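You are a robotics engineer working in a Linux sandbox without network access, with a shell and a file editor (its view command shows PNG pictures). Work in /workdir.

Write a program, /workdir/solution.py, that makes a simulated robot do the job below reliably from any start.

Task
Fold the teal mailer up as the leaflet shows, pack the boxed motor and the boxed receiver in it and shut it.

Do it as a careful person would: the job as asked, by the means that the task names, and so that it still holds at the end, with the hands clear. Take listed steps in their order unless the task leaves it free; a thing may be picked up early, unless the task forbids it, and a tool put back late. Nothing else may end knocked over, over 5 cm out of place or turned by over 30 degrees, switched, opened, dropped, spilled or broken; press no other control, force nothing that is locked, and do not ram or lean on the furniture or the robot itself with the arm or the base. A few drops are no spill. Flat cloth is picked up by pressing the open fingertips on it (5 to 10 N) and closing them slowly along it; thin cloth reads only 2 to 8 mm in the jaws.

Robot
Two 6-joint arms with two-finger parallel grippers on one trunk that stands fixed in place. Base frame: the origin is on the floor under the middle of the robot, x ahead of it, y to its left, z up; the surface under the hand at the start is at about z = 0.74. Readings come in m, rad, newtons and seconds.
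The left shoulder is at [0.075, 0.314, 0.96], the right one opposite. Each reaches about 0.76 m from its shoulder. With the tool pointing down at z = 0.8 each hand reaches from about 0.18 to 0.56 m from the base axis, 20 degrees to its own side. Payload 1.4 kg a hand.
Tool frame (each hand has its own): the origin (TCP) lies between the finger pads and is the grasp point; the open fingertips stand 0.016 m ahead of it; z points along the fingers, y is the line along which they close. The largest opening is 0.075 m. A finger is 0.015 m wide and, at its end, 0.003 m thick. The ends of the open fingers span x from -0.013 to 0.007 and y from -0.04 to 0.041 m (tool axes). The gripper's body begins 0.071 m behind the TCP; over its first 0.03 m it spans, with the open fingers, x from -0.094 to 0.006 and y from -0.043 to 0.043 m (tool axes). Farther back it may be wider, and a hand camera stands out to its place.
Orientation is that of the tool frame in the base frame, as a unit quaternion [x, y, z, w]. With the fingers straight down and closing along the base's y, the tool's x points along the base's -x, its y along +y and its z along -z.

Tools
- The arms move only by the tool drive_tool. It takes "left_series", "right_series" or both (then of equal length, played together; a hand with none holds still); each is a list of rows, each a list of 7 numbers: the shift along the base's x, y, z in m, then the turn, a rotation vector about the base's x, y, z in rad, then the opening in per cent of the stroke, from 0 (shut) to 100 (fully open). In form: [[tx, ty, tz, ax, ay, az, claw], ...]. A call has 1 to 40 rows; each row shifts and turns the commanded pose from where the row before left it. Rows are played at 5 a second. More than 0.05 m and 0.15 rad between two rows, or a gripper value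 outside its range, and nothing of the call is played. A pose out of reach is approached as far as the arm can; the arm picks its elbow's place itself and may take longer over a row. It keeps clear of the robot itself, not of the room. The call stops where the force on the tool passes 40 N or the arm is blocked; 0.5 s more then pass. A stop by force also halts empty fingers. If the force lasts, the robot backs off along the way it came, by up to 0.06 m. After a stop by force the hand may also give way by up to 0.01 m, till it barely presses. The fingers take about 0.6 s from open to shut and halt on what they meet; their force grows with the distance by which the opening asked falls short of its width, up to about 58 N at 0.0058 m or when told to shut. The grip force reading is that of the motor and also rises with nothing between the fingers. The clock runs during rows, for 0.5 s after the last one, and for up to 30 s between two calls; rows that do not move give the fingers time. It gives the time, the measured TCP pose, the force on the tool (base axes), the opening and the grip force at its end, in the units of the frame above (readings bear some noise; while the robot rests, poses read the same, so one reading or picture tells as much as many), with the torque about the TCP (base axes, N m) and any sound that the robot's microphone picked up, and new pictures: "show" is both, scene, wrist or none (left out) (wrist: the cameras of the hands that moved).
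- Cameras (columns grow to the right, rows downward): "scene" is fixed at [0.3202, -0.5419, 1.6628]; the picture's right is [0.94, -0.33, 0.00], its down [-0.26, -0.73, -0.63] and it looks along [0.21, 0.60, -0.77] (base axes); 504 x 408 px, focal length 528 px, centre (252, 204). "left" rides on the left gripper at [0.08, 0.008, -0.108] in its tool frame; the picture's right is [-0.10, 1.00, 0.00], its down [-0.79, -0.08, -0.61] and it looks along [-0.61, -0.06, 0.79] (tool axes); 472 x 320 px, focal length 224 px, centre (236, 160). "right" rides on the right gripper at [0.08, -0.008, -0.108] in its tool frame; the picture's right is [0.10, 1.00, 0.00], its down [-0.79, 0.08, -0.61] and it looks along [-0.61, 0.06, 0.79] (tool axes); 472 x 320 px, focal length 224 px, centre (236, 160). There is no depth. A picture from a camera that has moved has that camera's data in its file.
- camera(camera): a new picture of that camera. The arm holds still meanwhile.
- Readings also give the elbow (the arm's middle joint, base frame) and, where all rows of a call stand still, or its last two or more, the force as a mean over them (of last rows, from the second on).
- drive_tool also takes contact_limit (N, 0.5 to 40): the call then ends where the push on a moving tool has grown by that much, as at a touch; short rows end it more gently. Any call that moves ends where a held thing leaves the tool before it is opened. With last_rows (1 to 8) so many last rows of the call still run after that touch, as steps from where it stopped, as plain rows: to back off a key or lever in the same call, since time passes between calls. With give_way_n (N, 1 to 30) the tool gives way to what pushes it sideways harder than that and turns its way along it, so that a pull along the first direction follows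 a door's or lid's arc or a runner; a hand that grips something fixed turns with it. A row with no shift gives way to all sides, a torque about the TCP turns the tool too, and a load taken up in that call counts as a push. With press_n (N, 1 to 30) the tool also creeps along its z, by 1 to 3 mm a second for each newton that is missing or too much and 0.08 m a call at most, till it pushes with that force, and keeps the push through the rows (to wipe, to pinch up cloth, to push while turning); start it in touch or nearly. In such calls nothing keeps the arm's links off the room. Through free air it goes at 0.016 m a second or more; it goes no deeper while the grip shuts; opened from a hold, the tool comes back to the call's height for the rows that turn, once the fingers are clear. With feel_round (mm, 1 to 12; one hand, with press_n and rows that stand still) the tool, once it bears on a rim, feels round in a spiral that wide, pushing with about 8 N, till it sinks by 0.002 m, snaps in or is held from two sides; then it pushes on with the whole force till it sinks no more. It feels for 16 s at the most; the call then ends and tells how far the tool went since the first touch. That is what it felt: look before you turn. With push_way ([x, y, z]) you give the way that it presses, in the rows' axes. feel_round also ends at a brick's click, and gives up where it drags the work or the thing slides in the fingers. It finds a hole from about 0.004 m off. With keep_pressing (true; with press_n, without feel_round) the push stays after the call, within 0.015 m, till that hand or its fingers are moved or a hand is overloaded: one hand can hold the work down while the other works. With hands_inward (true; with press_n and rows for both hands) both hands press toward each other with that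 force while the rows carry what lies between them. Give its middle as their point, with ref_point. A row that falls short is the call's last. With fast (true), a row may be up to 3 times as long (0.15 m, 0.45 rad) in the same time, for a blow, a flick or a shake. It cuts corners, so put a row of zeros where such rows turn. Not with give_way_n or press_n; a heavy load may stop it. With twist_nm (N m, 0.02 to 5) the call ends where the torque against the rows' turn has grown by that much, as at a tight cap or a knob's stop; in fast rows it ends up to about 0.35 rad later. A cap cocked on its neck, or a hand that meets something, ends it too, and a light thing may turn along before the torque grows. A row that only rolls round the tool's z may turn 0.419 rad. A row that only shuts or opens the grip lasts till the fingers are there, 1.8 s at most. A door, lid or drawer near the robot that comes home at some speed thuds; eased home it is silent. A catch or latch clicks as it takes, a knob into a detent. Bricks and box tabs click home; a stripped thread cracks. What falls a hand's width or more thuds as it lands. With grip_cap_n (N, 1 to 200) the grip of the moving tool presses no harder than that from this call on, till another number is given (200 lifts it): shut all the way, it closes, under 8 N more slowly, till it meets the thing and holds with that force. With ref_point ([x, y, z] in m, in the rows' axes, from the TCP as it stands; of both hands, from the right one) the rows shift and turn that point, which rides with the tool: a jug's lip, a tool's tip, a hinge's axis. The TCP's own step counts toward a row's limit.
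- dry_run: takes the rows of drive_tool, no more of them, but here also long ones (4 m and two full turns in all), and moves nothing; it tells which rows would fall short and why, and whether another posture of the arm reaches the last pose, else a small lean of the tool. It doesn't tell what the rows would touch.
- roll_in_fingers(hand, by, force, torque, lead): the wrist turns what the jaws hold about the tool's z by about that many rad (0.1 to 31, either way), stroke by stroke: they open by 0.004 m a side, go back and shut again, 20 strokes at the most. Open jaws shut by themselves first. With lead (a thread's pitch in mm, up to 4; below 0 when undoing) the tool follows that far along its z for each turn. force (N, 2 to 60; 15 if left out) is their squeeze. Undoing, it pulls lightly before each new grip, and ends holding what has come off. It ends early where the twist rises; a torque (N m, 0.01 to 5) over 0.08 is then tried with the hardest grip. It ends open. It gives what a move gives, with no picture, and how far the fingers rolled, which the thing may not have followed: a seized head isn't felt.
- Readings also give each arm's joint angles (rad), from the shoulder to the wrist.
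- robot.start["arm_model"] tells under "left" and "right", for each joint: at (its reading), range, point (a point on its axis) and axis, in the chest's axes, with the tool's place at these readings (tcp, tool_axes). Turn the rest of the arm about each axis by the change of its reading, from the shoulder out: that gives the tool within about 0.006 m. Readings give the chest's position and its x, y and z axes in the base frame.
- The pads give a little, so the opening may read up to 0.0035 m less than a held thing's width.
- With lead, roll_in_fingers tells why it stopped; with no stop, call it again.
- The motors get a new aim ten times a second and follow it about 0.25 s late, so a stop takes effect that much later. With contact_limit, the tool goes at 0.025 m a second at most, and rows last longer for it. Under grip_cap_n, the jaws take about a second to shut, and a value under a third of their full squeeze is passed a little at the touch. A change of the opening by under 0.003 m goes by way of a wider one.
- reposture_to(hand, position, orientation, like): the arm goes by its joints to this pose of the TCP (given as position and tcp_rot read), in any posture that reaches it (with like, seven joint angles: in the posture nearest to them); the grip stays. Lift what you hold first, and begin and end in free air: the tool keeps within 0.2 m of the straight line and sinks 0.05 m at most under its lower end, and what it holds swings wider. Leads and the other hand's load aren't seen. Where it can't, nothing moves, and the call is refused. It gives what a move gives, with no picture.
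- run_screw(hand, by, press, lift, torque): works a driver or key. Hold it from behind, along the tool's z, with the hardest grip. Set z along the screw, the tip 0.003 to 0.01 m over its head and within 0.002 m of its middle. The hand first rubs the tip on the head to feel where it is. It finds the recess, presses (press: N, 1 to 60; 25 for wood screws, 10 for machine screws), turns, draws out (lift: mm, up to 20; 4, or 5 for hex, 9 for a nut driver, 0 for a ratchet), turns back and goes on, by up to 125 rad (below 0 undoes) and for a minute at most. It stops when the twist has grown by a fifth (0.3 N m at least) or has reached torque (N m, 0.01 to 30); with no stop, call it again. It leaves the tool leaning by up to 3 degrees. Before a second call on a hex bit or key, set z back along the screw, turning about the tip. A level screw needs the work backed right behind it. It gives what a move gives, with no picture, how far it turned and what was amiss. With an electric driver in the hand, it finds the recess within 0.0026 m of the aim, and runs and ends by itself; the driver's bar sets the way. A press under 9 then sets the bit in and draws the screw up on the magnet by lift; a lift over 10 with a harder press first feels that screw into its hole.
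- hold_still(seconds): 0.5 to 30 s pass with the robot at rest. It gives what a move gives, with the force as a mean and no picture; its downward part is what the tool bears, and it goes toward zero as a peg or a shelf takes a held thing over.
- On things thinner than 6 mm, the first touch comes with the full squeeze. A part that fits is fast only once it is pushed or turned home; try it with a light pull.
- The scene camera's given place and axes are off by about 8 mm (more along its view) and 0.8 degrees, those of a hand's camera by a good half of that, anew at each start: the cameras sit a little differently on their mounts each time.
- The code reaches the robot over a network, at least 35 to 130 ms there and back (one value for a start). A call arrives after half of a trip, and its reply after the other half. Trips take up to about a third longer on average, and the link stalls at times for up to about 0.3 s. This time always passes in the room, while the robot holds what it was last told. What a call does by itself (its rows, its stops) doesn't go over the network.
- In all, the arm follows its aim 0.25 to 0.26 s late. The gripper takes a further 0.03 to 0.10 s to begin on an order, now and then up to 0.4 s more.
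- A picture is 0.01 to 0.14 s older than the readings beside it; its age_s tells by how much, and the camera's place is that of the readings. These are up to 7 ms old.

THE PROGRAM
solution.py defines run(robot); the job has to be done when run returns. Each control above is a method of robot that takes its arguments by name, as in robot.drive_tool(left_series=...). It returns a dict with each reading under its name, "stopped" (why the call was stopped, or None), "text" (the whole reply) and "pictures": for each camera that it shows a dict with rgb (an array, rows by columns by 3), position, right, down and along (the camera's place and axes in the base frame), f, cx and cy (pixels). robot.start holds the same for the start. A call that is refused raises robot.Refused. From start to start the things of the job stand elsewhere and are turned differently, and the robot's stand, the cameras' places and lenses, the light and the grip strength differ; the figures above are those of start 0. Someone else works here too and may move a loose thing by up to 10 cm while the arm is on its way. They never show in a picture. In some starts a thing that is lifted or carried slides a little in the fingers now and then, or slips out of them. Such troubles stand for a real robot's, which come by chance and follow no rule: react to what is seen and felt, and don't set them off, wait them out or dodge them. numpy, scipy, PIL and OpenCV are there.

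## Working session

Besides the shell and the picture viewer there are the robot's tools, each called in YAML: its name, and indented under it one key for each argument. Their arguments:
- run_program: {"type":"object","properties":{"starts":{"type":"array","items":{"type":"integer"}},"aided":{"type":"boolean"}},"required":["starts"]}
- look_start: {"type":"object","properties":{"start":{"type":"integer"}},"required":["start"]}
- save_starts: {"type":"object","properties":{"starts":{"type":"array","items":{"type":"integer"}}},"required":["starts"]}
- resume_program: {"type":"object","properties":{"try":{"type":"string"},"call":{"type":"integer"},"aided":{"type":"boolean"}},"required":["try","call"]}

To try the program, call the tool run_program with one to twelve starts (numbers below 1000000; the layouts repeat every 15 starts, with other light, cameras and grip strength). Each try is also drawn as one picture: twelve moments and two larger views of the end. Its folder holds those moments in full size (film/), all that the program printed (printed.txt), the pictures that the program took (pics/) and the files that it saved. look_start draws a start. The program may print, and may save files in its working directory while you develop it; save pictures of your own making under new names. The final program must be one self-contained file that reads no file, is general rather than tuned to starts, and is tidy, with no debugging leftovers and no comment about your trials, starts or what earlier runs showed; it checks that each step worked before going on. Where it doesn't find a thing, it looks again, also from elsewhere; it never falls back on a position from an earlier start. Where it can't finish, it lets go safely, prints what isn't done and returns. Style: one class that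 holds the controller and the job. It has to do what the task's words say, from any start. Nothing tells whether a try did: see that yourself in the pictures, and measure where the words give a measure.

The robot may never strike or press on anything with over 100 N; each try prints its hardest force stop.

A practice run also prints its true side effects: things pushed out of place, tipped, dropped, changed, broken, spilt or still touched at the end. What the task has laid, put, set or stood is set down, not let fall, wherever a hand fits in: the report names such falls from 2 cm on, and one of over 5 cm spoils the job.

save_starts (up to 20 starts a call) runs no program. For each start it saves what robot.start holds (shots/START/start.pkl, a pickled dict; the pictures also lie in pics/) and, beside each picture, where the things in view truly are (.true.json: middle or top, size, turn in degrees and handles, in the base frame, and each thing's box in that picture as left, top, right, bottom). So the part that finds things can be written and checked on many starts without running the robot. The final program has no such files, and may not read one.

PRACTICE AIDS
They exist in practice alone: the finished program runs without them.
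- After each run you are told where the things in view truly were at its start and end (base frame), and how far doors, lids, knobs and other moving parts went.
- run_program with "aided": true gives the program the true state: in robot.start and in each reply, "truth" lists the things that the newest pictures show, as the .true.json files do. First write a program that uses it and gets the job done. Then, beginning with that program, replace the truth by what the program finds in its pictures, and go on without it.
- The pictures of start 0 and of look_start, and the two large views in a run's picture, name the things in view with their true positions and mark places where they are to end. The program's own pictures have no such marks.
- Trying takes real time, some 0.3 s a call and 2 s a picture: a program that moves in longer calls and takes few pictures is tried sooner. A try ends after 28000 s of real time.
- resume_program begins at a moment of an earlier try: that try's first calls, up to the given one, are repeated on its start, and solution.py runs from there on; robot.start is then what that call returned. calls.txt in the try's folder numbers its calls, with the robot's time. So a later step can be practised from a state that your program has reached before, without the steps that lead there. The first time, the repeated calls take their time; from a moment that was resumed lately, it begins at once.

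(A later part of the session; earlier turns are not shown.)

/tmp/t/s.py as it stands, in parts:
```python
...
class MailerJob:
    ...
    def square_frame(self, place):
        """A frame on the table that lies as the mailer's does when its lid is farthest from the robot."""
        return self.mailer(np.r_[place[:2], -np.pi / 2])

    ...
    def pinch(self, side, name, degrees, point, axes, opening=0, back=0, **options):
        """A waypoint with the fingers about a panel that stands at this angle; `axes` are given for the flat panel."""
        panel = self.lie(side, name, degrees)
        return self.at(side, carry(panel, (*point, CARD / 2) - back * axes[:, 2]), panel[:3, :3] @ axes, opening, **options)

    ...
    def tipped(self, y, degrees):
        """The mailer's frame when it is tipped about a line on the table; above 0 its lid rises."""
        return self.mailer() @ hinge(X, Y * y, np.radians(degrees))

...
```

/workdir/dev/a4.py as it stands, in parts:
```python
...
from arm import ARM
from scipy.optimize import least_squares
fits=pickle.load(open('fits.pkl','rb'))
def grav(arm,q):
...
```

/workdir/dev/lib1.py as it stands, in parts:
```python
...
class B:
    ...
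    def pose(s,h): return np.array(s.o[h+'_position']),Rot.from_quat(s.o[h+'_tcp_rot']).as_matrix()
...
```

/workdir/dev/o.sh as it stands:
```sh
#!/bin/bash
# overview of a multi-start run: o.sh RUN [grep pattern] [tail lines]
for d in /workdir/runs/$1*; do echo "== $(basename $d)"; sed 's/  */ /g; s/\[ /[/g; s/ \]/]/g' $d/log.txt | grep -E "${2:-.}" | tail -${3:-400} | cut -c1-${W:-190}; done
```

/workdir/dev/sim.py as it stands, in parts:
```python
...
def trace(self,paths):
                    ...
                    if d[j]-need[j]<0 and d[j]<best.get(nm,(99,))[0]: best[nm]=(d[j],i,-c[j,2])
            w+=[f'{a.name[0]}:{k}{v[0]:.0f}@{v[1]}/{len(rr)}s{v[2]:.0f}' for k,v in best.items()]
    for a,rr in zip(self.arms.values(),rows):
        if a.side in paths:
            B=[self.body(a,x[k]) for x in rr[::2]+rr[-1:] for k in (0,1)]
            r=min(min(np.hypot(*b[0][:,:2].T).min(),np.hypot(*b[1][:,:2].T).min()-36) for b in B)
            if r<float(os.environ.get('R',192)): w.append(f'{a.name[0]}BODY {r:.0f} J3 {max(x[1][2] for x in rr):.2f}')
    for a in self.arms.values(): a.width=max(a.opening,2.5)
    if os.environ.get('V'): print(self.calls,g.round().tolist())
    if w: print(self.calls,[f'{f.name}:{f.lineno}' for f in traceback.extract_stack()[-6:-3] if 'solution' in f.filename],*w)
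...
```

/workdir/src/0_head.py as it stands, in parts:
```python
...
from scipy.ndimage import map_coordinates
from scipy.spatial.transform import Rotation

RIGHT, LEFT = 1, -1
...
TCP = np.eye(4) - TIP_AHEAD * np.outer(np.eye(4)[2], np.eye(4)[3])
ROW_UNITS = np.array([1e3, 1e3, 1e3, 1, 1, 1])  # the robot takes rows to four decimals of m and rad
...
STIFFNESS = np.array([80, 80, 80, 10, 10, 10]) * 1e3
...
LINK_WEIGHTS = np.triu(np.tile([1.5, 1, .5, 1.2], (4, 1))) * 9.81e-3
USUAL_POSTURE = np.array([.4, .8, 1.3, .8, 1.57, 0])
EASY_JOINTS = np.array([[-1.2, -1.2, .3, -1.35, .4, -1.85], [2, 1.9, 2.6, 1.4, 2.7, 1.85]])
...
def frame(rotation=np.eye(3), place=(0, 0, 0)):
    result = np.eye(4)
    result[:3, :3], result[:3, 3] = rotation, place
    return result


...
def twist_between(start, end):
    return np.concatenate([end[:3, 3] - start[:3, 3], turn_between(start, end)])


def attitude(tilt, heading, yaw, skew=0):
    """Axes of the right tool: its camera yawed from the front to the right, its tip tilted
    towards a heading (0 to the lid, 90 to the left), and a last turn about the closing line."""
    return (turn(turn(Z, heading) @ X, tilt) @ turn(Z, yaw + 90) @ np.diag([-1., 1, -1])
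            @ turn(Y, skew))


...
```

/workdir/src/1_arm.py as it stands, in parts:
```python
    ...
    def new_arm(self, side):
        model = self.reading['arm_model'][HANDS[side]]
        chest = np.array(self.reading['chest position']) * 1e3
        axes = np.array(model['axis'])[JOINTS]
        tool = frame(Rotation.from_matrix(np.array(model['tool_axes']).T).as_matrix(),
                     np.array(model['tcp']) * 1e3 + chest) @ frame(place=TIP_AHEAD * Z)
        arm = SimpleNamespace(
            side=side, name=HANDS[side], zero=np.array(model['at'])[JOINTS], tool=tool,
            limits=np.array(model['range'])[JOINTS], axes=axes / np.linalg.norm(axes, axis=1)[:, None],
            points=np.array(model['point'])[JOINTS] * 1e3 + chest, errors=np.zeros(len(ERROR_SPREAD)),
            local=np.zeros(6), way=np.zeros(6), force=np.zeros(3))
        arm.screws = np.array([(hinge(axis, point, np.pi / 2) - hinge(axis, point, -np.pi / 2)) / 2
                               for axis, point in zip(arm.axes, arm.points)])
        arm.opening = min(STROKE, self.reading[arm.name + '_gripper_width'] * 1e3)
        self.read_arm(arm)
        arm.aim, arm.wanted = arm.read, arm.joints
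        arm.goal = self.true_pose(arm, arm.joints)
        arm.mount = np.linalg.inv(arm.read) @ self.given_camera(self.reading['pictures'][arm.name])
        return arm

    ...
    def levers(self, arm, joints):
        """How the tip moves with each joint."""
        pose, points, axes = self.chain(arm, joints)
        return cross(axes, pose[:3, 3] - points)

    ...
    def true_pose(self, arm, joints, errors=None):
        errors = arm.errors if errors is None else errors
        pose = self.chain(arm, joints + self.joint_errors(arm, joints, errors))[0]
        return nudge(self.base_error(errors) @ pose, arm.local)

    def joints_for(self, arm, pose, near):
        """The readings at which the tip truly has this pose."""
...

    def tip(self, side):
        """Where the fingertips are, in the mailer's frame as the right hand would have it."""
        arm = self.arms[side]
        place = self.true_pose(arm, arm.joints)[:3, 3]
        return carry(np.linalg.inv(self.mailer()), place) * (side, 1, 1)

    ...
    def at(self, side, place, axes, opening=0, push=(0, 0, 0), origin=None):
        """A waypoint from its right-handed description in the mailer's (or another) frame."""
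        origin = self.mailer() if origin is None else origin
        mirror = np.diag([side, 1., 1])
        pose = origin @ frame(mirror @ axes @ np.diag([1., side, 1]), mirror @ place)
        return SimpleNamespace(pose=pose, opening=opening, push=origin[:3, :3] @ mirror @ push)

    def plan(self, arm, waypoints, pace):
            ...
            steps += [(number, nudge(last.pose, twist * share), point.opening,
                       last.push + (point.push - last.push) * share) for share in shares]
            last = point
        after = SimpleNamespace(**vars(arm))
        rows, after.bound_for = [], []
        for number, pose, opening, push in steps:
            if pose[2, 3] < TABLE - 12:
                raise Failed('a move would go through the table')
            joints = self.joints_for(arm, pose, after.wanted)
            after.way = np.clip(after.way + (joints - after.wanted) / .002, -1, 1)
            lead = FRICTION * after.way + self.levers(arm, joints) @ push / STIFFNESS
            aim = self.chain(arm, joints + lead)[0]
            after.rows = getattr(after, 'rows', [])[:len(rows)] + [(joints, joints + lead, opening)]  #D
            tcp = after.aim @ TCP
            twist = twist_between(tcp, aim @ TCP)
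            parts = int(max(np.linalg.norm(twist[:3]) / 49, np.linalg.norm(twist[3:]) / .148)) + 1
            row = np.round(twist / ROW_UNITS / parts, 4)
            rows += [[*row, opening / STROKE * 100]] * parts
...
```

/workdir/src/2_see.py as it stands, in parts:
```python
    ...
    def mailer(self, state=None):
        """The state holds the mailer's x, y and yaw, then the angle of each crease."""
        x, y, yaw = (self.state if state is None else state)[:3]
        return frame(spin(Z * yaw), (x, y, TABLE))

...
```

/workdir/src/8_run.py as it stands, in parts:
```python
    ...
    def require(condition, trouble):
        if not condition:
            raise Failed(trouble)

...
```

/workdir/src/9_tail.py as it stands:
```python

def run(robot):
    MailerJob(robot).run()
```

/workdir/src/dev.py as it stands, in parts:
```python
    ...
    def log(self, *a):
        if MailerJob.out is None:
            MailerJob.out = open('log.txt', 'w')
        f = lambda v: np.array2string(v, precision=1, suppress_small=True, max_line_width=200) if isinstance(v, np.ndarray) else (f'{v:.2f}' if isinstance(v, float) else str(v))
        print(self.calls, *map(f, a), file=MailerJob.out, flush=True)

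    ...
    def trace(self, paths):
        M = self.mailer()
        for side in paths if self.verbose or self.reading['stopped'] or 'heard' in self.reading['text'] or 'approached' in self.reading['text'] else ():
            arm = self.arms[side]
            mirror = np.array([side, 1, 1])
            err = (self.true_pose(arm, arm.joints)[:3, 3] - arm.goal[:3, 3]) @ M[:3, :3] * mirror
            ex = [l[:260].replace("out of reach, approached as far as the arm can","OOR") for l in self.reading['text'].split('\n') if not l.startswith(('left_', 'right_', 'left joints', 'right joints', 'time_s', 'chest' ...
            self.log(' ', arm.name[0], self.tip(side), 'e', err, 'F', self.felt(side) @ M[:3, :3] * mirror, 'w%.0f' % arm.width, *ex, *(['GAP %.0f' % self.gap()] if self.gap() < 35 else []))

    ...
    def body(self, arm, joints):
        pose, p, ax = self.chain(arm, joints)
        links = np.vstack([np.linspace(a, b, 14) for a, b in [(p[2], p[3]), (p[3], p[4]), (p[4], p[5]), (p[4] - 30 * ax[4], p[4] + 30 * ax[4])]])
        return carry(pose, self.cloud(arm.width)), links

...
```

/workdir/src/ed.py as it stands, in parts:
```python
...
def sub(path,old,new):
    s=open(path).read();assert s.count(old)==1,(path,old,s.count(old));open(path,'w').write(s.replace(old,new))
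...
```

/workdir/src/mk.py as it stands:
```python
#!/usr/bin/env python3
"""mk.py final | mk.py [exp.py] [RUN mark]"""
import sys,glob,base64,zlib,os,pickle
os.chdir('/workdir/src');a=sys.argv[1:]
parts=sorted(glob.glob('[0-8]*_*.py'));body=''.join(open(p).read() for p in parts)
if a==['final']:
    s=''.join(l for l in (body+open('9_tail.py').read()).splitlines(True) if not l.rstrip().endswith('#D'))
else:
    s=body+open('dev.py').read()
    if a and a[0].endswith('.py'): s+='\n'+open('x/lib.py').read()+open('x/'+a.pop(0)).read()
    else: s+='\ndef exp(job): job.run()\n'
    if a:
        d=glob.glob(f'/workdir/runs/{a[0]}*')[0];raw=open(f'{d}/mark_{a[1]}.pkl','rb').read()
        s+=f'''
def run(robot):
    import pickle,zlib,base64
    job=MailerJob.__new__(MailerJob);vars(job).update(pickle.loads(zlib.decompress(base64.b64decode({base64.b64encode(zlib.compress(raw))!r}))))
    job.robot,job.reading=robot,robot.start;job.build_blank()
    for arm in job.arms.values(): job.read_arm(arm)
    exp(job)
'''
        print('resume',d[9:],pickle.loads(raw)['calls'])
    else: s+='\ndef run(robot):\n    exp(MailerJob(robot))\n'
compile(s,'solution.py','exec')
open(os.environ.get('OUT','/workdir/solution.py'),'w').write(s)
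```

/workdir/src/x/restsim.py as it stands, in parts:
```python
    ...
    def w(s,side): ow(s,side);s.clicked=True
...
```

```bash
cd /workdir; W=230 dev/o.sh 097 "TROUBLE|FAILED|approached|OOR|stopped|heard" 14; cat dev/off.py; cat src/x/restsim.py
```

```text
== 097_start15
193 TROUBLE raise the back wall the right hand cannot reach its place ('UNREACH', 'right', array([74., 139., 142.]), array([0.19, 1.45, 0.08, 1.33, 0.65, 0.25]), 2)
334 r [82.5 -1.7 19.4] e [4.5 -3.7 -1.6] F [-0.8 1.2 -1.2] w18 stopped in row 9 (right hand): the held thing left the tool; the commanded pose is now the measured one GAP 32
338 r [83.9 -10.2 7.5] e [5.6 -12.2 -9.5] F [0.3 -0.1 -0.3] w15 heard: click GAP 33
367 l [81.8 -8.4 13.4] e [3.8 -10.4 -7.6] F [0.4 0.5 2.6] w16 stopped in row 9 (left hand): the held thing left the tool; the commanded pose is now the measured one GAP 33
371 l [84. -6.8 9.1] e [5.7 -8.8 -7.9] F [-0.2 0.6 -2.1] w15 heard: click GAP 31
416 FAILED pack there is no place to put the receiver aside 
== 097_start16
36 l [224.3 47.1 38.3] e [-88.7 46.7 0.3] F [6.3 -1.7 -15.2] w21 stopped in row 9 (left hand): the held thing left the tool; the commanded pose is now the measured one
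158 FAILED lay_out lay the blank square 
== 097_start17
310 r [81.4 -0.1 20.7] e [3.4 -2.1 -0.3] F [-0.8 0.9 -1.3] w18 stopped in row 9 (right hand): the held thing left the tool; the commanded pose is now the measured one
320 r [83.2 -8.5 6.9] e [3.8 -10.5 -10.1] F [0.1 -0.4 -0.9] w13 heard: click
325 TROUBLE lock the right wall the mailer is not as it should be 
372 TROUBLE lock the right wall the right hand cannot reach its place ('UNREACH', 'right', array([188., -20., 129.]), array([0.15, 1.1 , 0.56, 1.52, 1.02, -0.7]), 0)
386 TROUBLE lock the right wall the right hand cannot reach its place ('UNREACH', 'right', array([182., -19., 131.]), array([0.16, 1.14, 0.49, 1.58, 1.03, -0.78]), 0)
400 FAILED close_walls lock the right wall 
== 097_start19
331 r [80.7 -2. 19.1] e [2.7 -4. -1.9] F [-0.6 0.6 -0.9] w19 stopped in row 9 (right hand): the held thing left the tool; the commanded pose is now the measured one
341 r [82.8 -9.6 6.8] e [3.5 -11.6 -10.2] F [0.3 -0.6 -0.2] w13 heard: click
374 l [82.4 -7.5 11.3] e [4.4 -9.5 -9.7] F [1.3 -0.7 5.5] w16 stopped in row 9 (left hand): the held thing left the tool; the commanded pose is now the measured one GAP 29
380 l [84.2 -5.1 9.6] e [5.6 -7.1 -7.4] F [0.1 0. -1.3] w15 heard: click GAP 27
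590 FAILED shut shut the lid 
== 097_start20
192 TROUBLE raise the back wall the right hand cannot reach its place ('UNREACH', 'right', array([96., 139., 160.]), array([0.15, 1.37, 0.18, 1.4 , 0.65, 0.16]), 2)
334 r [84.3 -2.1 19.3] e [6.3 -4.1 -1.7] F [-0.7 0.4 0.6] w16 stopped in row 9 (right hand): the held thing left the tool; the commanded pose is now the measured one
353 r [77.7 -4.9 60.1] e [0.7 -4.9 -3.9] F [0.3 -0.3 -10.7] w0 heard: click
380 l [84.3 -10.7 6.9] e [5.7 -12.7 -10.1] F [0.5 0.4 -0.1] w15 heard: click GAP 34
542 l [53.7 106.5 150.9] e [5.7 -6.3 -2.4] F [1.2 -2.3 5.4] w17 stopped in row 11 (left hand): the held thing left the tool; the commanded pose is now the measured one
== 097_start22
158 TROUBLE lay the blank square an arm was stopped on its way 
172 r [132.1 60.5 11.3] e [0.7 -1.2 -1.8] F [0.5 -0.3 1.9] w0 left hand OOR: row 8 (row 8: the arm would meet the robot's body; short by 0.007 m and 0.0 rad)
172 l [134. -57. 26.7] e [1.3 -0.8 13.6] F [-3.3 6.1 -25.3] w0 left hand OOR: row 8 (row 8: the arm would meet the robot's body; short by 0.007 m and 0.0 rad)
172 TROUBLE lay the blank square an arm was stopped on its way 
186 r [133.1 59.2 11.7] e [1.7 -2.5 -1.4] F [0.6 -0.3 1.9] w0 left hand OOR: row 8 (row 8: the arm would meet the robot's body; short by 0.009 m and 0.0 rad)
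186 l [134.3 -57.8 28.1] e [1.6 -1.7 15.] F [-3.7 6.7 -27.7] w0 left hand OOR: row 8 (row 8: the arm would meet the robot's body; short by 0.009 m and 0.0 rad)
186 TROUBLE lay the blank square an arm was stopped on its way 
200 r [132.8 61. 13.3] e [1.4 -0.7 0.2] F [-0.1 0.1 -0.4] w0 left hand OOR: row 8 (row 8: the arm would meet the robot's body; short by 0.009 m and 0.0 rad)
200 l [131.7 -58.2 28.5] e [-1. -2.1 15.4] F [-3.2 6.4 -25.1] w0 left hand OOR: row 8 (row 8: the arm would meet the robot's body; short by 0.009 m and 0.0 rad)
200 TROUBLE lay the blank square an arm was stopped on its way 
214 r [131.1 60.1 12.1] e [-0.3 -1.6 -1.] F [0.5 -0. 1.2] w0 left hand OOR: row 8 (row 8: the arm would meet the robot's body; short by 0.008 m and 0.0 rad)
214 l [131.8 -57.2 26.4] e [-0.8 -1. 13.3] F [-2.9 5.7 -22.9] w0 left hand OOR: row 8 (row 8: the arm would meet the robot's body; short by 0.008 m and 0.0 rad)
214 TROUBLE lay the blank square an arm was stopped on its way 
227 FAILED lay_out lay the blank square 
== 097_start23
162 TROUBLE lay the blank square an arm was stopped on its way 
178 r [1.3 -107.5 2.8] e [-1.5 -13.9 -0.3] F [-0.3 3.4 -5.1] w0 left hand OOR: row 3 (row 3: the arm would meet the robot's body; short by 0.003 m and 0.0 rad)
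178 l [84.7 191.3 6.2] e [12.6 9.8 5.] F [-2.2 -2.3 -5.4] w0 left hand OOR: row 3 (row 3: the arm would meet the robot's body; short by 0.003 m and 0.0 rad)
178 TROUBLE lay the blank square an arm was stopped on its way 
194 r [1.4 -109.4 3.] e [-1.4 -15.8 -0.1] F [-0.2 3.6 -5.7] w0 left hand OOR: row 3 (row 3: the arm would meet the robot's body; short by 0.003 m and 0.0 rad)
194 l [83.7 191.5 5.] e [11.6 10. 3.7] F [-2.2 -2.1 -5.3] w0 left hand OOR: row 3 (row 3: the arm would meet the robot's body; short by 0.003 m and 0.0 rad)
194 TROUBLE lay the blank square an arm was stopped on its way 
210 r [1. -107.4 5.3] e [-1.8 -13.8 2.2] F [0.1 3.7 -6.4] w0 left hand OOR: row 2 (row 2: the arm would meet the robot's body; short by 0.003 m and 0.0 rad)
210 l [85.1 191.5 6.8] e [13. 10. 5.5] F [-2.3 -2.3 -6.1] w0 left hand OOR: row 2 (row 2: the arm would meet the robot's body; short by 0.003 m and 0.0 rad)
210 TROUBLE lay the blank square an arm was stopped on its way 
226 r [1.8 -109.3 5.9] e [-1. -15.7 2.8] F [0.3 4. -7.1] w0 left hand OOR: row 2 (row 2: the arm would meet the robot's body; short by 0.003 m and 0.0 rad)
226 l [85.4 191.2 6.7] e [13.3 9.8 5.5] F [-2.2 -2.1 -5.7] w0 left hand OOR: row 2 (row 2: the arm would meet the robot's body; short by 0.003 m and 0.0 rad)
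226 TROUBLE lay the blank square an arm was stopped on its way 
240 FAILED lay_out lay the blank square 
== 097_start24
317 r [82.5 -4.3 19.8] e [4.5 -6.3 -1.2] F [-0.6 1.1 -1.3] w19 stopped in row 9 (right hand): the held thing left the tool; the commanded pose is now the measured one GAP 28
327 r [85.5 -8.5 7.5] e [6.2 -10.5 -9.5] F [0. -0. -0.9] w14 heard: click GAP 35
361 l [83.1 -10.9 6.9] e [4.5 -12.9 -10.1] F [0.6 0.4 -0.2] w14 heard: click
== 097_start27
132 FAILED lay_out lay the blank square 
== 097_start28
172 TROUBLE lay the blank square an arm was stopped on its way 
187 r [-85.7 190.3 32.2] e [0.9 2. 19.1] F [5.8 -7.6 -25.4] w0 right hand OOR: row 5 (row 5: the arm would meet the robot's body; short by 0.012 m and 0.0 rad)
187 l [-130.2 -61.3 20.9] e [1.1 0.3 7.8] F [1.2 -1.2 -3.8] w0 right hand OOR: row 5 (row 5: the arm would meet the robot's body; short by 0.012 m and 0.0 rad)
187 TROUBLE lay the blank square an arm was stopped on its way 
202 r [-88.1 189.8 31.4] e [-1.5 1.5 18.3] F [6.1 -7.6 -26.4] w0 right hand OOR: row 5 (row 5: the arm would meet the robot's body; short by 0.012 m and 0.0 rad)
202 l [-130.5 -62. 20.] e [0.8 -0.3 6.9] F [0.8 -0.9 -3.3] w0 right hand OOR: row 5 (row 5: the arm would meet the robot's body; short by 0.012 m and 0.0 rad)
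202 TROUBLE lay the blank square an arm was stopped on its way 
217 r [-85.9 188.1 30.4] e [0.7 -0.2 17.3] F [5.4 -7. -23.8] w0 right hand OOR: row 5 (row 5: the arm would meet the robot's body; short by 0.01 m and 0.0 rad)
217 l [-130.8 -60.5 19.6] e [0.5 1.2 6.5] F [0.8 -1. -3.1] w0 right hand OOR: row 5 (row 5: the arm would meet the robot's body; short by 0.01 m and 0.0 rad)
217 TROUBLE lay the blank square an arm was stopped on its way 
232 r [-88.7 189.7 31.4] e [-2.1 1.4 18.3] F [6. -7.4 -25.9] w0 right hand OOR: row 5 (row 5: the arm would meet the robot's body; short by 0.011 m and 0.0 rad)
232 l [-130.3 -60.6 20.9] e [1. 1.1 7.8] F [1. -1.2 -3.7] w0 right hand OOR: row 5 (row 5: the arm would meet the robot's body; short by 0.011 m and 0.0 rad)
232 TROUBLE lay the blank square an arm was stopped on its way 
246 FAILED lay_out lay the blank square 
"offline job: from off import *  -> j, G"
import pickle,runpy,numpy as np,os,subprocess
subprocess.run('OUT=/tmp/t/s.py /workdir/src/mk.py',shell=True)
G=runpy.run_path('/tmp/t/s.py');globals().update({k:v for k,v in G.items() if not k.startswith('__')})
class Rb: start=pickle.load(open('/workdir/shots/3/start.pkl','rb'))
j=MailerJob(Rb());j.state[:3]=405,0,-np.pi/2
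np.set_printoptions(precision=2,suppress=True,linewidth=200)
def box(**k):
    for n,v in dict(front=79,back=79,lid=-18).items(): j.expect(n,v,1)
    for s in HANDS:
        for n in ('front ear','back ear','wing','outer','top','inner'): j.note(s,n,90)
    for n,v in k.items(): j.expect(n,v,1)
def probe(side,p):
    arm=j.arms[side]
    try: q=j.joints_for(arm,p.pose,USUAL_POSTURE)
    except Failed: return 'UNREACH '+str(MailerJob.unreach[3:])
    arm.width=p.opening;h,l=j.body(arm,q)
    return f'{q} minx {h[:,0].min():.0f} r {np.hypot(*h[:,:2].T).min():.0f}/{np.hypot(*l[:,:2].T).min()-36:.0f} z {h[:,2].min()-740:.0f}/{l[:,2].min()-776:.0f}'
def exp(job):
    import os
    job.state[:3]=float(os.environ.get('X0',405)),0,-np.pi/2
    job.pack=lambda:None
    ow=MailerJob.wrap_strip
    def w(s,side): ow(s,side);s.clicked=True
    MailerJob.wrap_strip=w
    job.run(1)
```

```bash
cd /workdir/src; cat mk.py; for x in 425 440 365; do ./mk.py restsim.py 096_start15 s1 >/dev/null; echo X0=$x; X0=$x R=175 python3 ../dev/sim.py 2>&1 | grep -E "J[0-9]|BODY|TROUBLE|FAILED|ok|UNREACH" | cut -c1-200 | head -40; done
```

```text
#!/usr/bin/env python3
"""mk.py final | mk.py [exp.py] [RUN mark]"""
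import sys,glob,base64,zlib,os,pickle
os.chdir('/workdir/src');a=sys.argv[1:]
parts=sorted(glob.glob('[0-8]*_*.py'));body=''.join(open(p).read() for p in parts)
if a==['final']:
    s=''.join(l for l in (body+open('9_tail.py').read()).splitlines(True) if not l.rstrip().endswith('#D'))
else:
    s=body+open('dev.py').read()
    if a and a[0].endswith('.py'): s+='\n'+open('x/lib.py').read()+open('x/'+a.pop(0)).read()
    else: s+='\ndef exp(job): job.run()\n'
    if a:
        d=glob.glob(f'/workdir/runs/{a[0]}*')[0];raw=open(f'{d}/mark_{a[1]}.pkl','rb').read()
        s+=f'''
def run(robot):
    import pickle,zlib,base64
    job=MailerJob.__new__(MailerJob);vars(job).update(pickle.loads(zlib.decompress(base64.b64decode({base64.b64encode(zlib.compress(raw))!r}))))
    job.robot,job.reading=robot,robot.start;job.build_blank()
    for arm in job.arms.values(): job.read_arm(arm)
    exp(job)
'''
        print('resume',d[9:],pickle.loads(raw)['calls'])
    else: s+='\ndef run(robot):\n    exp(MailerJob(robot))\n'
compile(s,'solution.py','exec')
open(os.environ.get('OUT','/workdir/solution.py'),'w').write(s)
X0=425
114 ['begin_back_wall:1813', 'start_back_wall:1336', 'hold:1255'] lBODY 163 J3 1.75
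121 ['begin_back_wall:1813', 'start_back_wall:1345', 'let_go:1259'] lBODY 168 J3 1.72
122 ['achieve:1781', 'raise_back_wall:1358', 'hold:1255'] lBODY 163 J3 1.75
130 ['achieve:1781', 'raise_back_wall:1370', 'let_go:1259'] lBODY 164 J3 1.74
134 ['raise_walls:1819', 'achieve:1781', 'raise_front_wall:1383'] rBODY 165 J3 2.38
135 ['raise_walls:1819', 'achieve:1781', 'raise_front_wall:1385'] rBODY 171 J3 2.36
194 ['achieve:1781', 'lift_strip:1495', 'pin:1445'] lJ4 0.02 l:tuck-1@11/13s102 l:lid-1@9/13s54 l:Lw-1@12/13s86
207 ['achieve:1781', 'lift_strip:1495', 'pin:1445'] rJ4 0.08 r:tuck-1@11/13s102 r:lid-1@9/13s54 r:Rw-1@12/13s84
313 ['achieve:1781', 'with_front_held:1875', 'fold_tuck:1660'] lJ3 0.06
315 ['achieve:1781', 'with_front_held:1875', 'fold_tuck:1662'] lJ3 0.11
316 ['achieve:1781', 'with_front_held:1875', 'fold_tuck:1663'] lJ3 0.10
340 ['achieve:1781', 'square_up:1721', 'go:1716'] rBODY 164 J3 2.56
341 ['achieve:1781', 'square_up:1722', 'go:1716'] rBODY 167 J3 2.47
343 ['achieve:1781', 'square_up:1725', 'go:1716'] rBODY 163 J3 2.49
344 ['achieve:1781', 'square_up:1726', 'go:1716'] rBODY 171 J3 2.56
ok t=616
X0=440
X0=365
```

```bash
cd /workdir/src; sed -i "s/    job.pack=lambda:None/    job.pack=lambda:None;job.target=(job.state[0],0);job.state[1]=float(os.environ.get('Y0',0));job.state[2]+=np.radians(float(os.environ.get('A0',0)));job.squareness=lambda:0/" x/restsim.py; ./mk.py restsim.py 096_start15 s1 >/dev/null; for x in "440 0 0" "365 0 0" "415 20 5" "415 -20 -5"; do set -- $x; echo X0=$x; X0=$1 Y0=$2 A0=$3 R=140 python3 ../dev/sim.py 2>&1 | grep -E "J[0-9]|BODY|TROUBLE|FAILED|ok|UNREACH|Error" | cut -c1-200 | head -30; done
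```

```text
X0=440 0 0
TROUBLE raise the back wall the right hand cannot reach its place ('UNREACH', 'right', array([ 64., 199.,  17.]), array([0.17, 1.65, 0.17, 0.69, 0.79, 0.45]), 1)
TROUBLE raise the back wall the right hand cannot reach its place ('UNREACH', 'right', array([ 64., 199.,  17.]), array([0.17, 1.65, 0.17, 0.69, 0.79, 0.45]), 1)
TROUBLE raise the back wall the right hand cannot reach its place ('UNREACH', 'right', array([ 64., 199.,  17.]), array([0.17, 1.65, 0.17, 0.69, 0.79, 0.45]), 1)
TROUBLE raise the back wall the right hand cannot reach its place ('UNREACH', 'right', array([ 64., 199.,  17.]), array([0.17, 1.65, 0.17, 0.69, 0.79, 0.45]), 1)
FAILED raise_walls raise the back wall 
ok t=169
X0=365 0 0
114 ['begin_back_wall:1813', 'start_back_wall:1336', 'hold:1255'] lBODY 131 J3 1.98
121 ['begin_back_wall:1813', 'start_back_wall:1345', 'let_go:1259'] lBODY 137 J3 1.84
122 ['achieve:1781', 'raise_back_wall:1358', 'hold:1255'] lBODY 131 J3 1.85
130 ['achieve:1781', 'raise_back_wall:1370', 'let_go:1259'] lBODY 133 J3 1.85
134 ['raise_walls:1819', 'achieve:1781', 'raise_front_wall:1383'] rBODY 107 J3 2.46
135 ['raise_walls:1819', 'achieve:1781', 'raise_front_wall:1385'] rBODY 112 J3 2.46
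139 ['raise_walls:1819', 'achieve:1781', 'raise_front_wall:1393'] rBODY 127 J3 2.46
143 ['raise_walls:1820', 'achieve:1781', 'crease_front_wall:1406'] rJ3 0.06 rBODY 134 J3 2.69
247 ['achieve:1781', 'close_wall:1837', 'clamp:1587'] rBODY 123 J3 2.61
313 ['achieve:1781', 'with_front_held:1875', 'fold_tuck:1660'] lJ3 0.06
315 ['achieve:1781', 'with_front_held:1875', 'fold_tuck:1662'] lJ3 0.11
316 ['achieve:1781', 'with_front_held:1875', 'fold_tuck:1663'] lJ3 0.10
ok t=617
X0=415 20 5
TROUBLE raise the back wall the right hand cannot reach its place ('UNREACH', 'right', array([ 69., 199.,  19.]), array([0.23, 1.64, 0.18, 0.72, 0.77, 0.41]), 1)
TROUBLE raise the back wall the right hand cannot reach its place ('UNREACH', 'right', array([ 69., 199.,  19.]), array([0.23, 1.64, 0.18, 0.72, 0.77, 0.41]), 1)
TROUBLE raise the back wall the right hand cannot reach its place ('UNREACH', 'right', array([ 69., 199.,  19.]), array([0.23, 1.64, 0.18, 0.72, 0.77, 0.41]), 1)
TROUBLE raise the back wall the right hand cannot reach its place ('UNREACH', 'right', array([ 69., 199.,  19.]), array([0.23, 1.64, 0.18, 0.72, 0.77, 0.41]), 1)
FAILED raise_walls raise the back wall 
ok t=169
X0=415 -20 -5
TROUBLE raise the right wall the left hand cannot reach its place ('UNREACH', 'left', array([-22.,  32.,  53.]), array([0.53, 1.45, 0.17, 1.56, 1.33, 0.48]), 5)
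TROUBLE raise the right wall the left hand cannot reach its place ('UNREACH', 'left', array([-22.,  32.,  53.]), array([0.53, 1.48, 0.12, 1.58, 1.33, 0.48]), 4)
TROUBLE raise the right wall the left hand cannot reach its place ('UNREACH', 'left', array([-22.,  32.,  53.]), array([0.53, 1.44, 0.2 , 1.54, 1.33, 0.48]), 6)
TROUBLE raise the right wall the left hand cannot reach its place ('UNREACH', 'left', array([-22.,  32.,  53.]), array([0.53, 1.41, 0.25, 1.52, 1.33, 0.48]), 8)
FAILED lift_strips raise the right wall 
ok t=346
```

```bash
cd /workdir/src; cat ed.py; cat > /tmp/e.py <<'E'
from ed import *
sub('0_head.py','from scipy.spatial.transform','from scipy.optimize import least_squares\nfrom scipy.spatial.transform')
sub('1_arm.py',"""        arm.screws =""","""        arm.limits[2] = ELBOW_RANGE
        arm.screws =""")
sub('0_head.py',"USUAL_POSTURE =","ELBOW_RANGE = (.36, 2.8)\nUSUAL_POSTURE =")
sub('1_arm.py',"""    def tip(self, side):""","""    def joints_near(self, arm, pose, near, lead):
        \"\"\"The readings for a pose that leave room for a lead; at the end of its reach the tool leans a little.\"\"\"
        bounds = arm.limits.T + ((.045,), (-.045,)) - (np.minimum(lead, 0), np.maximum(lead, 0))
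        with suppress(Failed):
            joints = self.joints_for(arm, pose, near)
            if (bounds[0] < joints).all() and (joints < bounds[1]).all():
                return joints
        fit = least_squares(lambda joints: twist_between(self.true_pose(arm, joints), pose) * np.repeat((1, 20), 3),
                            np.clip(near, *bounds), bounds=bounds, ftol=1e-5)
        self.leaned = max(getattr(self, 'leaned', 0), np.linalg.norm(fit.fun) / 20)  #D
        self.require(np.linalg.norm(fit.fun) < 6, f'the {arm.name} hand cannot reach its place')
        return fit.x

    def tip(self, side):""")
sub('1_arm.py',"""            joints = self.joints_for(arm, pose, after.wanted)
""","""            joints = self.joints_near(arm, pose, after.wanted, self.levers(arm, after.wanted) @ push / STIFFNESS)
""")
sub('dev.py',"""        M = self.mailer()
        for side in paths if""","""        M = self.mailer()
        if getattr(self, 'leaned', 0) > .03:
            self.log('LEAN', list(paths), np.degrees(self.leaned))
        self.leaned = 0
        for side in paths if""")
sub('../dev/sim.py',"""    if os.environ.get('V')""","""    if getattr(self,'leaned',0)>.01: w.append('LEAN %.0f'%np.degrees(self.leaned))
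    self.leaned=0
    if os.environ.get('V')""")
E
python3 - < /tmp/e.py; ./mk.py restsim.py 096_start15 s1 >/dev/null; sed -i "s/^    job.pack=lambda:None;/    for a in job.arms.values(): a.limits[2]=ELBOW_RANGE\n    job.pack=lambda:None;/" x/restsim.py;  ./mk.py restsim.py 096_start15 s1 >/dev/null; for x in "440 0 0" "405 0 0" "415 20 5" "415 -20 -5"; do set -- $x; echo X0=$x; X0=$1 Y0=$2 A0=$3 R=140 python3 ../dev/sim.py 2>&1 | grep -E "LEAN|BODY|TROUBLE|FAILED|ok|UNREACH|Error" | cut -c1-200 | head -30; done
cat > x/dry.py <<'E'
def exp(j):
    def dry(name,side,p):
        arm=j.arms[side]
        try: q=j.joints_for(arm,p.pose,USUAL_POSTURE)
        except Failed: return j.log(name,'UNREACH')
        mid=j.at(side,(200,330,170),attitude(15,40,30),origin=j.square_frame((0,0))).pose
        pre=frame(place=(60,-40*side,10))@p.pose
        P=[arm.aim@TCP,mid@TCP,pre@TCP,p.pose@TCP]
        rows=[[*(twist_between(a,b)/ROW_UNITS).tolist(),p.opening/.75] for a,b in zip(P,P[1:])]
        r=j.robot.dry_run(**{arm.name+'_series':rows})
        arm.width=p.opening;h,l=j.body(arm,q);k=h[:,0].argmin();m=l[np.hypot(*l[:,:2].T).argmin()]
        import re
        t=re.findall(r'row 3[^)]*',r['text']) or ['ok']
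        if not hasattr(j,'shown'): j.log(r['text']);j.shown=1
        j.log(name,'hand',h[k].round(),'link',m.round(),'J3 %.2f'%q[2],t[-1][-75:])
    for x in (355,370,385):
        j.state[:]=0;j.state[:3]=x,0,-np.pi/2
        for hd in (0,25):
            ax=attitude(48,hd,90);dry(f'{x} hold {hd}',LEFT,j.at(LEFT,(-30,15,6)-ax[:,2]*45,ax))
        for sk in (-15,-30,-40):
            dry(f'{x} front {sk}',RIGHT,j.pinch(RIGHT,'front',0,(35,-80),attitude(90,0,90,sk),50,70,origin=j.tipped(44.5,-45)))
        dry(f'{x} clamp',RIGHT,j.at(RIGHT,(79.7,-6-54*1.2,100),attitude(1.5,90,0,-52),34))
    for y in (0,120,200):
        for x in (240,270):
            for a in ((16,90,0,-32),(8,90,45,-25)):
                dry(f'nook {x},{y} {a}',RIGHT,j.at(RIGHT,(y,x,3),attitude(*a),origin=j.square_frame((0,0))))
E
./mk.py dry.py
```

```text
import re
def sub(path,old,new):
    s=open(path).read();assert s.count(old)==1,(path,old,s.count(old));open(path,'w').write(s.replace(old,new))
def fn(path,name,new):
    "replace a def (method or function) by name"
    s=open(path).read()
    m=re.search(r'^( *)(@staticmethod\n *)?def '+name+r'\(',s,re.M);assert m,name
    ind=m.group(1);e=re.compile(r'\n\n+(?= {0,%d}\S)'%len(ind)).search(s,m.end())
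    end=e.start()+1 if e else len(s.rstrip('\n'))+1
    open(path,'w').write(s[:m.start()]+new.strip('\n')+'\n'+s[end:] if new.strip() else s[:m.start()]+s[end:].lstrip('\n'))
X0=440 0 0
125 ['raise_walls:1833', 'achieve:1797', 'raise_back_wall:1376'] rJ3 0.04 LEAN 1
126 ['raise_walls:1833', 'achieve:1797', 'raise_back_wall:1377'] rJ3 0.04 GAP 8@36/37 LEAN 1
128 ['raise_walls:1833', 'achieve:1797', 'raise_back_wall:1380'] rJ3 0.04 GAP 11@0/15 r:tuck-1@10/15s13 LEAN 1
129 ['raise_walls:1833', 'achieve:1797', 'raise_back_wall:1381'] rJ3 0.04 LEAN 3
194 ['achieve:1797', 'lift_strip:1511', 'pin:1461'] lJ3 0.04 l:tuck-1@11/13s102 l:lid-1@12/13s76 l:Lw-1@11/13s76 LEAN 4
195 ['achieve:1797', 'lift_strip:1511', 'pin:1462'] lJ3 0.04 LEAN 3
207 ['achieve:1797', 'lift_strip:1511', 'pin:1461'] rJ3 0.04 r:tuck-1@9/13s83 r:lid-1@12/13s76 r:Rw-0@11/13s76 LEAN 3
208 ['achieve:1797', 'lift_strip:1511', 'pin:1462'] rJ3 0.04 LEAN 3
ok t=617
X0=405 0 0
ok t=616
X0=415 20 5
125 ['raise_walls:1833', 'achieve:1797', 'raise_back_wall:1376'] rJ3 0.04 LEAN 1
126 ['raise_walls:1833', 'achieve:1797', 'raise_back_wall:1377'] rJ3 0.04 GAP 9@36/37 LEAN 1
128 ['raise_walls:1833', 'achieve:1797', 'raise_back_wall:1380'] rJ3 0.04 r:tuck-1@10/15s13 LEAN 2
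129 ['raise_walls:1833', 'achieve:1797', 'raise_back_wall:1381'] rJ3 0.04 LEAN 3
207 ['achieve:1797', 'lift_strip:1511', 'pin:1461'] rJ3 0.04 r:tuck-1@11/13s92 r:lid-1@9/13s54 r:Rw-0@10/13s76 LEAN 3
208 ['achieve:1797', 'lift_strip:1511', 'pin:1462'] rJ3 0.04 LEAN 2
ok t=616
X0=415 -20 -5
194 ['achieve:1797', 'lift_strip:1511', 'pin:1461'] lJ3 0.04 l:tuck-1@9/13s88 l:lid-1@12/13s76 l:Lw0@10/13s76 LEAN 3
195 ['achieve:1797', 'lift_strip:1511', 'pin:1462'] lJ3 0.04 LEAN 2
ok t=616
```

run_program:
  starts: [11]
  aided: true

```text
start 11: the program ran to its end; ended at 2 s after 18 calls; force stops 0; side effects: none; picture: runs/104_start11/film.png
truly, at the start (base frame, m): teal mailer middle [0.485, -0.05, 0.741], turned -88.0 degrees; boxed motor middle [0.521, 0.229, 0.75], turned -107.0 degrees; teal mailer inside top [0.489, -0.05, 0.743], turned -88.0 degrees; boxed receiver middle [0.601, -0.247, 0.748], turned -136.0 degrees; stubby aerial middle [0.418, 0.51, 0.761], turned -90.0 degrees; pink drone battery middle [0.42, 0.42, 0.753], turned -93.0 degrees; red thumb nut middle [0.416, -0.503, 0.747], turned -90.0 degrees; red thumb nut middle [0.416, -0.555, 0.747], turned -90.0 degrees; purple thumb nut middle [0.418, 0.563, 0.748], turned -90.0 degrees; guard post middle [0.49, -0.515, 0.784], turned -90.0 degrees; guard post middle [0.49, -0.56, 0.784], turned -90.0 degrees; brass spacer block middle [0.416, -0.635, 0.746], turned -87.0 degrees; guard post middle [0.49, -0.605, 0.784], turned -90.0 degrees; yellow push-on propeller middle [0.548, 0.408, 0.748], turned -39.0 degrees; red push-on propeller middle [0.548, 0.533, 0.748], turned -70.0 degrees; top plate middle [0.418, 0.725, 0.746], turned -88.0 degrees
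truly, at the end (base frame, m): teal mailer middle [0.485, -0.05, 0.741], turned -88.0 degrees; boxed motor middle [0.521, 0.229, 0.75], turned -107.0 degrees; teal mailer inside top [0.489, -0.05, 0.743], turned -88.0 degrees; boxed receiver middle [0.601, -0.247, 0.748], turned -136.0 degrees; stubby aerial middle [0.418, 0.51, 0.761], turned -90.0 degrees; pink drone battery middle [0.42, 0.42, 0.753], turned -93.0 degrees; red thumb nut middle [0.416, -0.503, 0.747], turned -90.0 degrees; red thumb nut middle [0.416, -0.555, 0.747], turned -90.0 degrees; purple thumb nut middle [0.418, 0.563, 0.748], turned -90.0 degrees; guard post middle [0.49, -0.515, 0.784], turned -90.0 degrees; guard post middle [0.49, -0.56, 0.784], turned -90.0 degrees; brass spacer block middle [0.416, -0.635, 0.746], turned -87.0 degrees; guard post middle [0.49, -0.605, 0.784], turned -90.0 degrees; yellow push-on propeller middle [0.548, 0.408, 0.748], turned -39.0 degrees; red push-on propeller middle [0.548, 0.533, 0.748], turned -70.0 degrees; top plate middle [0.418, 0.725, 0.746], turned -88.0 degrees
```

```bash
cd /workdir; W=190 dev/o.sh 104
```

```text
== 104_start11
0 every row is in reach
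0 355 hold 0 hand [157. -104. 898.] link [150. 62. 1095.] J3 1.88 ok
0 355 hold 25 hand [164. -22. 923.] link [167. 88. 1051.] J3 2.29 ok
0 355 front -15 hand [83. -37. 1016.] link [137. -42. 1040.] J3 2.49 ok
0 355 front -30 UNREACH
0 355 front -40 UNREACH
0 355 clamp hand [99. -60. 851.] link [168. -83. 1027.] J3 2.57 does with the tool turned by [-0.122, 0.192, -0.14] rad about the base axes
0 370 hold 0 hand [172. -104. 898.] link [159. 63. 1093.] J3 1.86 ok
0 370 hold 25 hand [179. -22. 923.] link [173. 96. 1066.] J3 2.26 ok
0 370 front -15 hand [98. -37. 1016.] link [148. -54. 1047.] J3 2.49 ok
0 370 front -30 UNREACH
0 370 front -40 UNREACH
0 370 clamp hand [114. -60. 851.] link [174. -99. 1036.] J3 2.55 does with the tool turned by [-0.122, 0.192, -0.14] rad about the base axes
0 385 hold 0 hand [187. -104. 898.] link [162. 76. 1105.] J3 1.84 ok
0 385 hold 25 hand [194. -22. 923.] link [178. 105. 1081.] J3 2.23 ok
0 385 front -15 hand [113. -37. 1016.] link [159. -66. 1052.] J3 2.47 ok
0 385 front -30 hand [121. -113. 1009.] link [179. -113. 1032.] J3 2.76 ok
0 385 front -40 UNREACH
0 385 clamp hand [129. -60. 851.] link [178. -115. 1044.] J3 2.54 does with the tool turned by [-0.122, 0.192, -0.14] rad about the base axes
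0 nook 240,0 (16, 90, 0, -32) hand [70. -1. 818.] link [165. -81. 979.] J3 2.49 ok
0 nook 240,0 (8, 90, 45, -25) hand [113. -111. 821.] link [178. -109. 1035.] J3 2.44 does with the tool turned by [-0.367, 0.367, 0.052] rad about the base axes
0 nook 270,0 (16, 90, 0, -32) hand [100. -1. 818.] link [177. -105. 1029.] J3 2.43 it does with the tool turned by [0.0, 0.506, 0.14] rad about the base axes
0 nook 270,0 (8, 90, 45, -25) hand [143. -111. 821.] link [184. -133. 1083.] J3 2.36 ok
0 nook 240,120 (16, 90, 0, -32) UNREACH
0 nook 240,120 (8, 90, 45, -25) UNREACH
0 nook 270,120 (16, 90, 0, -32) UNREACH
0 nook 270,120 (8, 90, 45, -25) hand [143. -231. 821.] link [162. -229. 1127.] J3 2.71 ok
0 nook 240,200 (16, 90, 0, -32) UNREACH
0 nook 240,200 (8, 90, 45, -25) UNREACH
0 nook 270,200 (16, 90, 0, -32) UNREACH
0 nook 270,200 (8, 90, 45, -25) UNREACH
```

```bash
cd /workdir/src; python3 - <<'E'
from ed import *
sub('x/dry.py',"t[-1][-75:])","re.sub(r'\\s+',' ',r['text']).replace('the arm would meet the robot','R').replace('out of reach, approached as far as the arm can','OOR')[:150])")
sub('x/dry.py',"for x in (355,370,385):","for x in (355,370,385,400):")
sub('x/dry.py',"for sk in (-15,-30,-40):","for sk in (-15,-25):")
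sub('x/dry.py',"for hd in (0,25):","for hd in (0,):")
sub('x/dry.py',"""    for y in (0,120,200):
        for x in (240,270):
            for a in ((16,90,0,-32),(8,90,45,-25)):""","""    for y in (0,120):
        for x in (255,285,300,315):
            for a in ((16,90,0,-32),(0,90,0,-8)):""")
E
./mk.py dry.py
```

```text
(no output)
```

run_program:
  starts: [11]
  aided: true

```text
start 11: the program ran to its end; ended at 3 s after 30 calls; force stops 0; side effects: none; picture: runs/105_start11/film.png
truly, at the start (base frame, m): teal mailer middle [0.485, -0.05, 0.741], turned -88.0 degrees; boxed motor middle [0.521, 0.229, 0.75], turned -107.0 degrees; teal mailer inside top [0.489, -0.05, 0.743], turned -88.0 degrees; boxed receiver middle [0.601, -0.247, 0.748], turned -136.0 degrees; stubby aerial middle [0.418, 0.51, 0.761], turned -90.0 degrees; pink drone battery middle [0.42, 0.42, 0.753], turned -93.0 degrees; red thumb nut middle [0.416, -0.503, 0.747], turned -90.0 degrees; red thumb nut middle [0.416, -0.555, 0.747], turned -90.0 degrees; purple thumb nut middle [0.418, 0.563, 0.748], turned -90.0 degrees; guard post middle [0.49, -0.515, 0.784], turned -90.0 degrees; guard post middle [0.49, -0.56, 0.784], turned -90.0 degrees; brass spacer block middle [0.416, -0.635, 0.746], turned -87.0 degrees; guard post middle [0.49, -0.605, 0.784], turned -90.0 degrees; yellow push-on propeller middle [0.548, 0.408, 0.748], turned -39.0 degrees; red push-on propeller middle [0.548, 0.533, 0.748], turned -70.0 degrees; top plate middle [0.418, 0.725, 0.746], turned -88.0 degrees
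truly, at the end (base frame, m): teal mailer middle [0.485, -0.05, 0.741], turned -88.0 degrees; boxed motor middle [0.521, 0.229, 0.75], turned -107.0 degrees; teal mailer inside top [0.489, -0.05, 0.743], turned -88.0 degrees; boxed receiver middle [0.601, -0.247, 0.748], turned -136.0 degrees; stubby aerial middle [0.418, 0.51, 0.761], turned -90.0 degrees; pink drone battery middle [0.42, 0.42, 0.753], turned -93.0 degrees; red thumb nut middle [0.416, -0.503, 0.747], turned -90.0 degrees; red thumb nut middle [0.416, -0.555, 0.747], turned -90.0 degrees; purple thumb nut middle [0.418, 0.563, 0.748], turned -90.0 degrees; guard post middle [0.49, -0.515, 0.784], turned -90.0 degrees; guard post middle [0.49, -0.56, 0.784], turned -90.0 degrees; brass spacer block middle [0.416, -0.635, 0.746], turned -87.0 degrees; guard post middle [0.49, -0.605, 0.784], turned -90.0 degrees; yellow push-on propeller middle [0.548, 0.408, 0.748], turned -39.0 degrees; red push-on propeller middle [0.548, 0.533, 0.748], turned -70.0 degrees; top plate middle [0.418, 0.725, 0.746], turned -88.0 degrees
```

```bash
cd /workdir; W=215 dev/o.sh 105
```

```text
== 105_start11
0 every row is in reach
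0 355 hold 0 hand [157. -104. 898.] link [150. 62. 1095.] J3 1.88 every row is in reach
0 355 front -15 hand [83. -37. 1016.] link [137. -42. 1040.] J3 2.49 every row is in reach
0 355 front -25 hand [87. -88. 1013.] link [153. -62. 1046.] J3 2.71 every row is in reach
0 355 clamp hand [99. -60. 851.] link [168. -83. 1027.] J3 2.57 right hand would fall short: row 3 (row 3: R's body; short by 0.064 m and 0.0 rad; no clear posture reaches the last pose from here; it does with the 
0 370 hold 0 hand [172. -104. 898.] link [159. 63. 1093.] J3 1.86 every row is in reach
0 370 front -15 hand [98. -37. 1016.] link [148. -54. 1047.] J3 2.49 every row is in reach
0 370 front -25 hand [102. -88. 1013.] link [164. -77. 1032.] J3 2.69 every row is in reach
0 370 clamp hand [114. -60. 851.] link [174. -99. 1036.] J3 2.55 right hand would fall short: row 3 (row 3: R's body; short by 0.046 m and 0.0 rad; no clear posture reaches the last pose from here; it does with the 
0 385 hold 0 hand [187. -104. 898.] link [162. 76. 1105.] J3 1.84 every row is in reach
0 385 front -15 hand [113. -37. 1016.] link [159. -66. 1052.] J3 2.47 every row is in reach
0 385 front -25 hand [117. -88. 1013.] link [172. -94. 1038.] J3 2.68 every row is in reach
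0 385 clamp hand [129. -60. 851.] link [178. -115. 1044.] J3 2.54 right hand would fall short: row 3 (row 3: R's body; short by 0.029 m and 0.0 rad; no clear posture reaches the last pose from here; it does with the
0 400 hold 0 hand [202. -104. 898.] link [165. 89. 1117.] J3 1.81 every row is in reach
0 400 front -15 hand [128. -37. 1016.] link [165. -83. 1060.] J3 2.46 every row is in reach
0 400 front -25 hand [132. -88. 1013.] link [177. -111. 1043.] J3 2.65 every row is in reach
0 400 clamp hand [144. -60. 851.] link [179. -131. 1059.] J3 2.51 right hand would fall short: row 3 (row 3: R's body; short by 0.011 m and 0.0 rad; no clear posture reaches the last pose from here; it does with the
0 nook 255,0 (16, 90, 0, -32) hand [85. -1. 818.] link [174. -89. 996.] J3 2.46 right hand would fall short: row 2, 3 (row 2: R's body; short by 0.05 m and 0.157 rad; no clear posture reaches the last pose from here
0 nook 255,0 (0, 90, 0, -8) hand [129. 20. 879.] link [178. -133. 1147.] J3 1.92 right hand would fall short: row 3 (row 3: R's body; short by 0.023 m and 0.0 rad; no clear posture reaches the last pose from here; i
0 nook 285,0 (16, 90, 0, -32) hand [115. -1. 818.] link [178. -121. 1062.] J3 2.40 right hand would fall short: row 3 (row 3: R's body; short by 0.048 m and 0.0 rad; no clear posture reaches the last pose from here;
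0 nook 285,0 (0, 90, 0, -8) hand [159. 20. 879.] link [187. -144. 1153.] J3 1.83 every row is in reach
0 nook 300,0 (16, 90, 0, -32) hand [130. -1. 818.] link [184. -128. 1077.] J3 2.37 right hand would fall short: row 3 (row 3: R's body; short by 0.03 m and 0.0 rad; no clear posture reaches the last pose from here; 
0 nook 300,0 (0, 90, 0, -8) hand [174. 20. 879.] link [185. -155. 1161.] J3 1.78 every row is in reach
0 nook 315,0 (16, 90, 0, -32) hand [145. -1. 818.] link [182. -144. 1109.] J3 2.33 right hand would fall short: row 3 (row 3: R's body; short by 0.012 m and 0.0 rad; no clear posture reaches the last pose from here;
0 nook 315,0 (0, 90, 0, -8) hand [189. 20. 879.] link [193. -154. 1155.] J3 1.72 every row is in reach
0 nook 255,120 (16, 90, 0, -32) UNREACH
0 nook 255,120 (0, 90, 0, -8) hand [129. -100. 879.] link [169. -208. 1174.] J3 2.35 right hand would fall short: row 3 (row 3: R's body; short by 0.022 m and 0.0 rad; no clear posture reaches the last pose from her
0 nook 285,120 (16, 90, 0, -32) UNREACH
0 nook 285,120 (0, 90, 0, -8) hand [159. -100. 879.] link [168. -220. 1198.] J3 2.25 every row is in reach
0 nook 300,120 (16, 90, 0, -32) hand [130. -121. 818.] link [165. -224. 1121.] J3 2.75 right hand would fall short: row 3 (row 3: R's body; short by 0.031 m and 0.0 rad; no clear posture reaches the last pose from h
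0 nook 300,120 (0, 90, 0, -8) hand [174. -100. 879.] link [176. -219. 1194.] J3 2.19 every row is in reach
0 nook 315,120 (16, 90, 0, -32) hand [145. -121. 818.] link [158. -235. 1174.] J3 2.70 right hand would fall short: row 3 (row 3: R's body; short by 0.012 m and 0.0 rad; no clear posture reaches the last pose from h
0 nook 315,120 (0, 90, 0, -8) hand [189. -100. 879.] link [185. -218. 1190.] J3 2.14 every row is in reach
```

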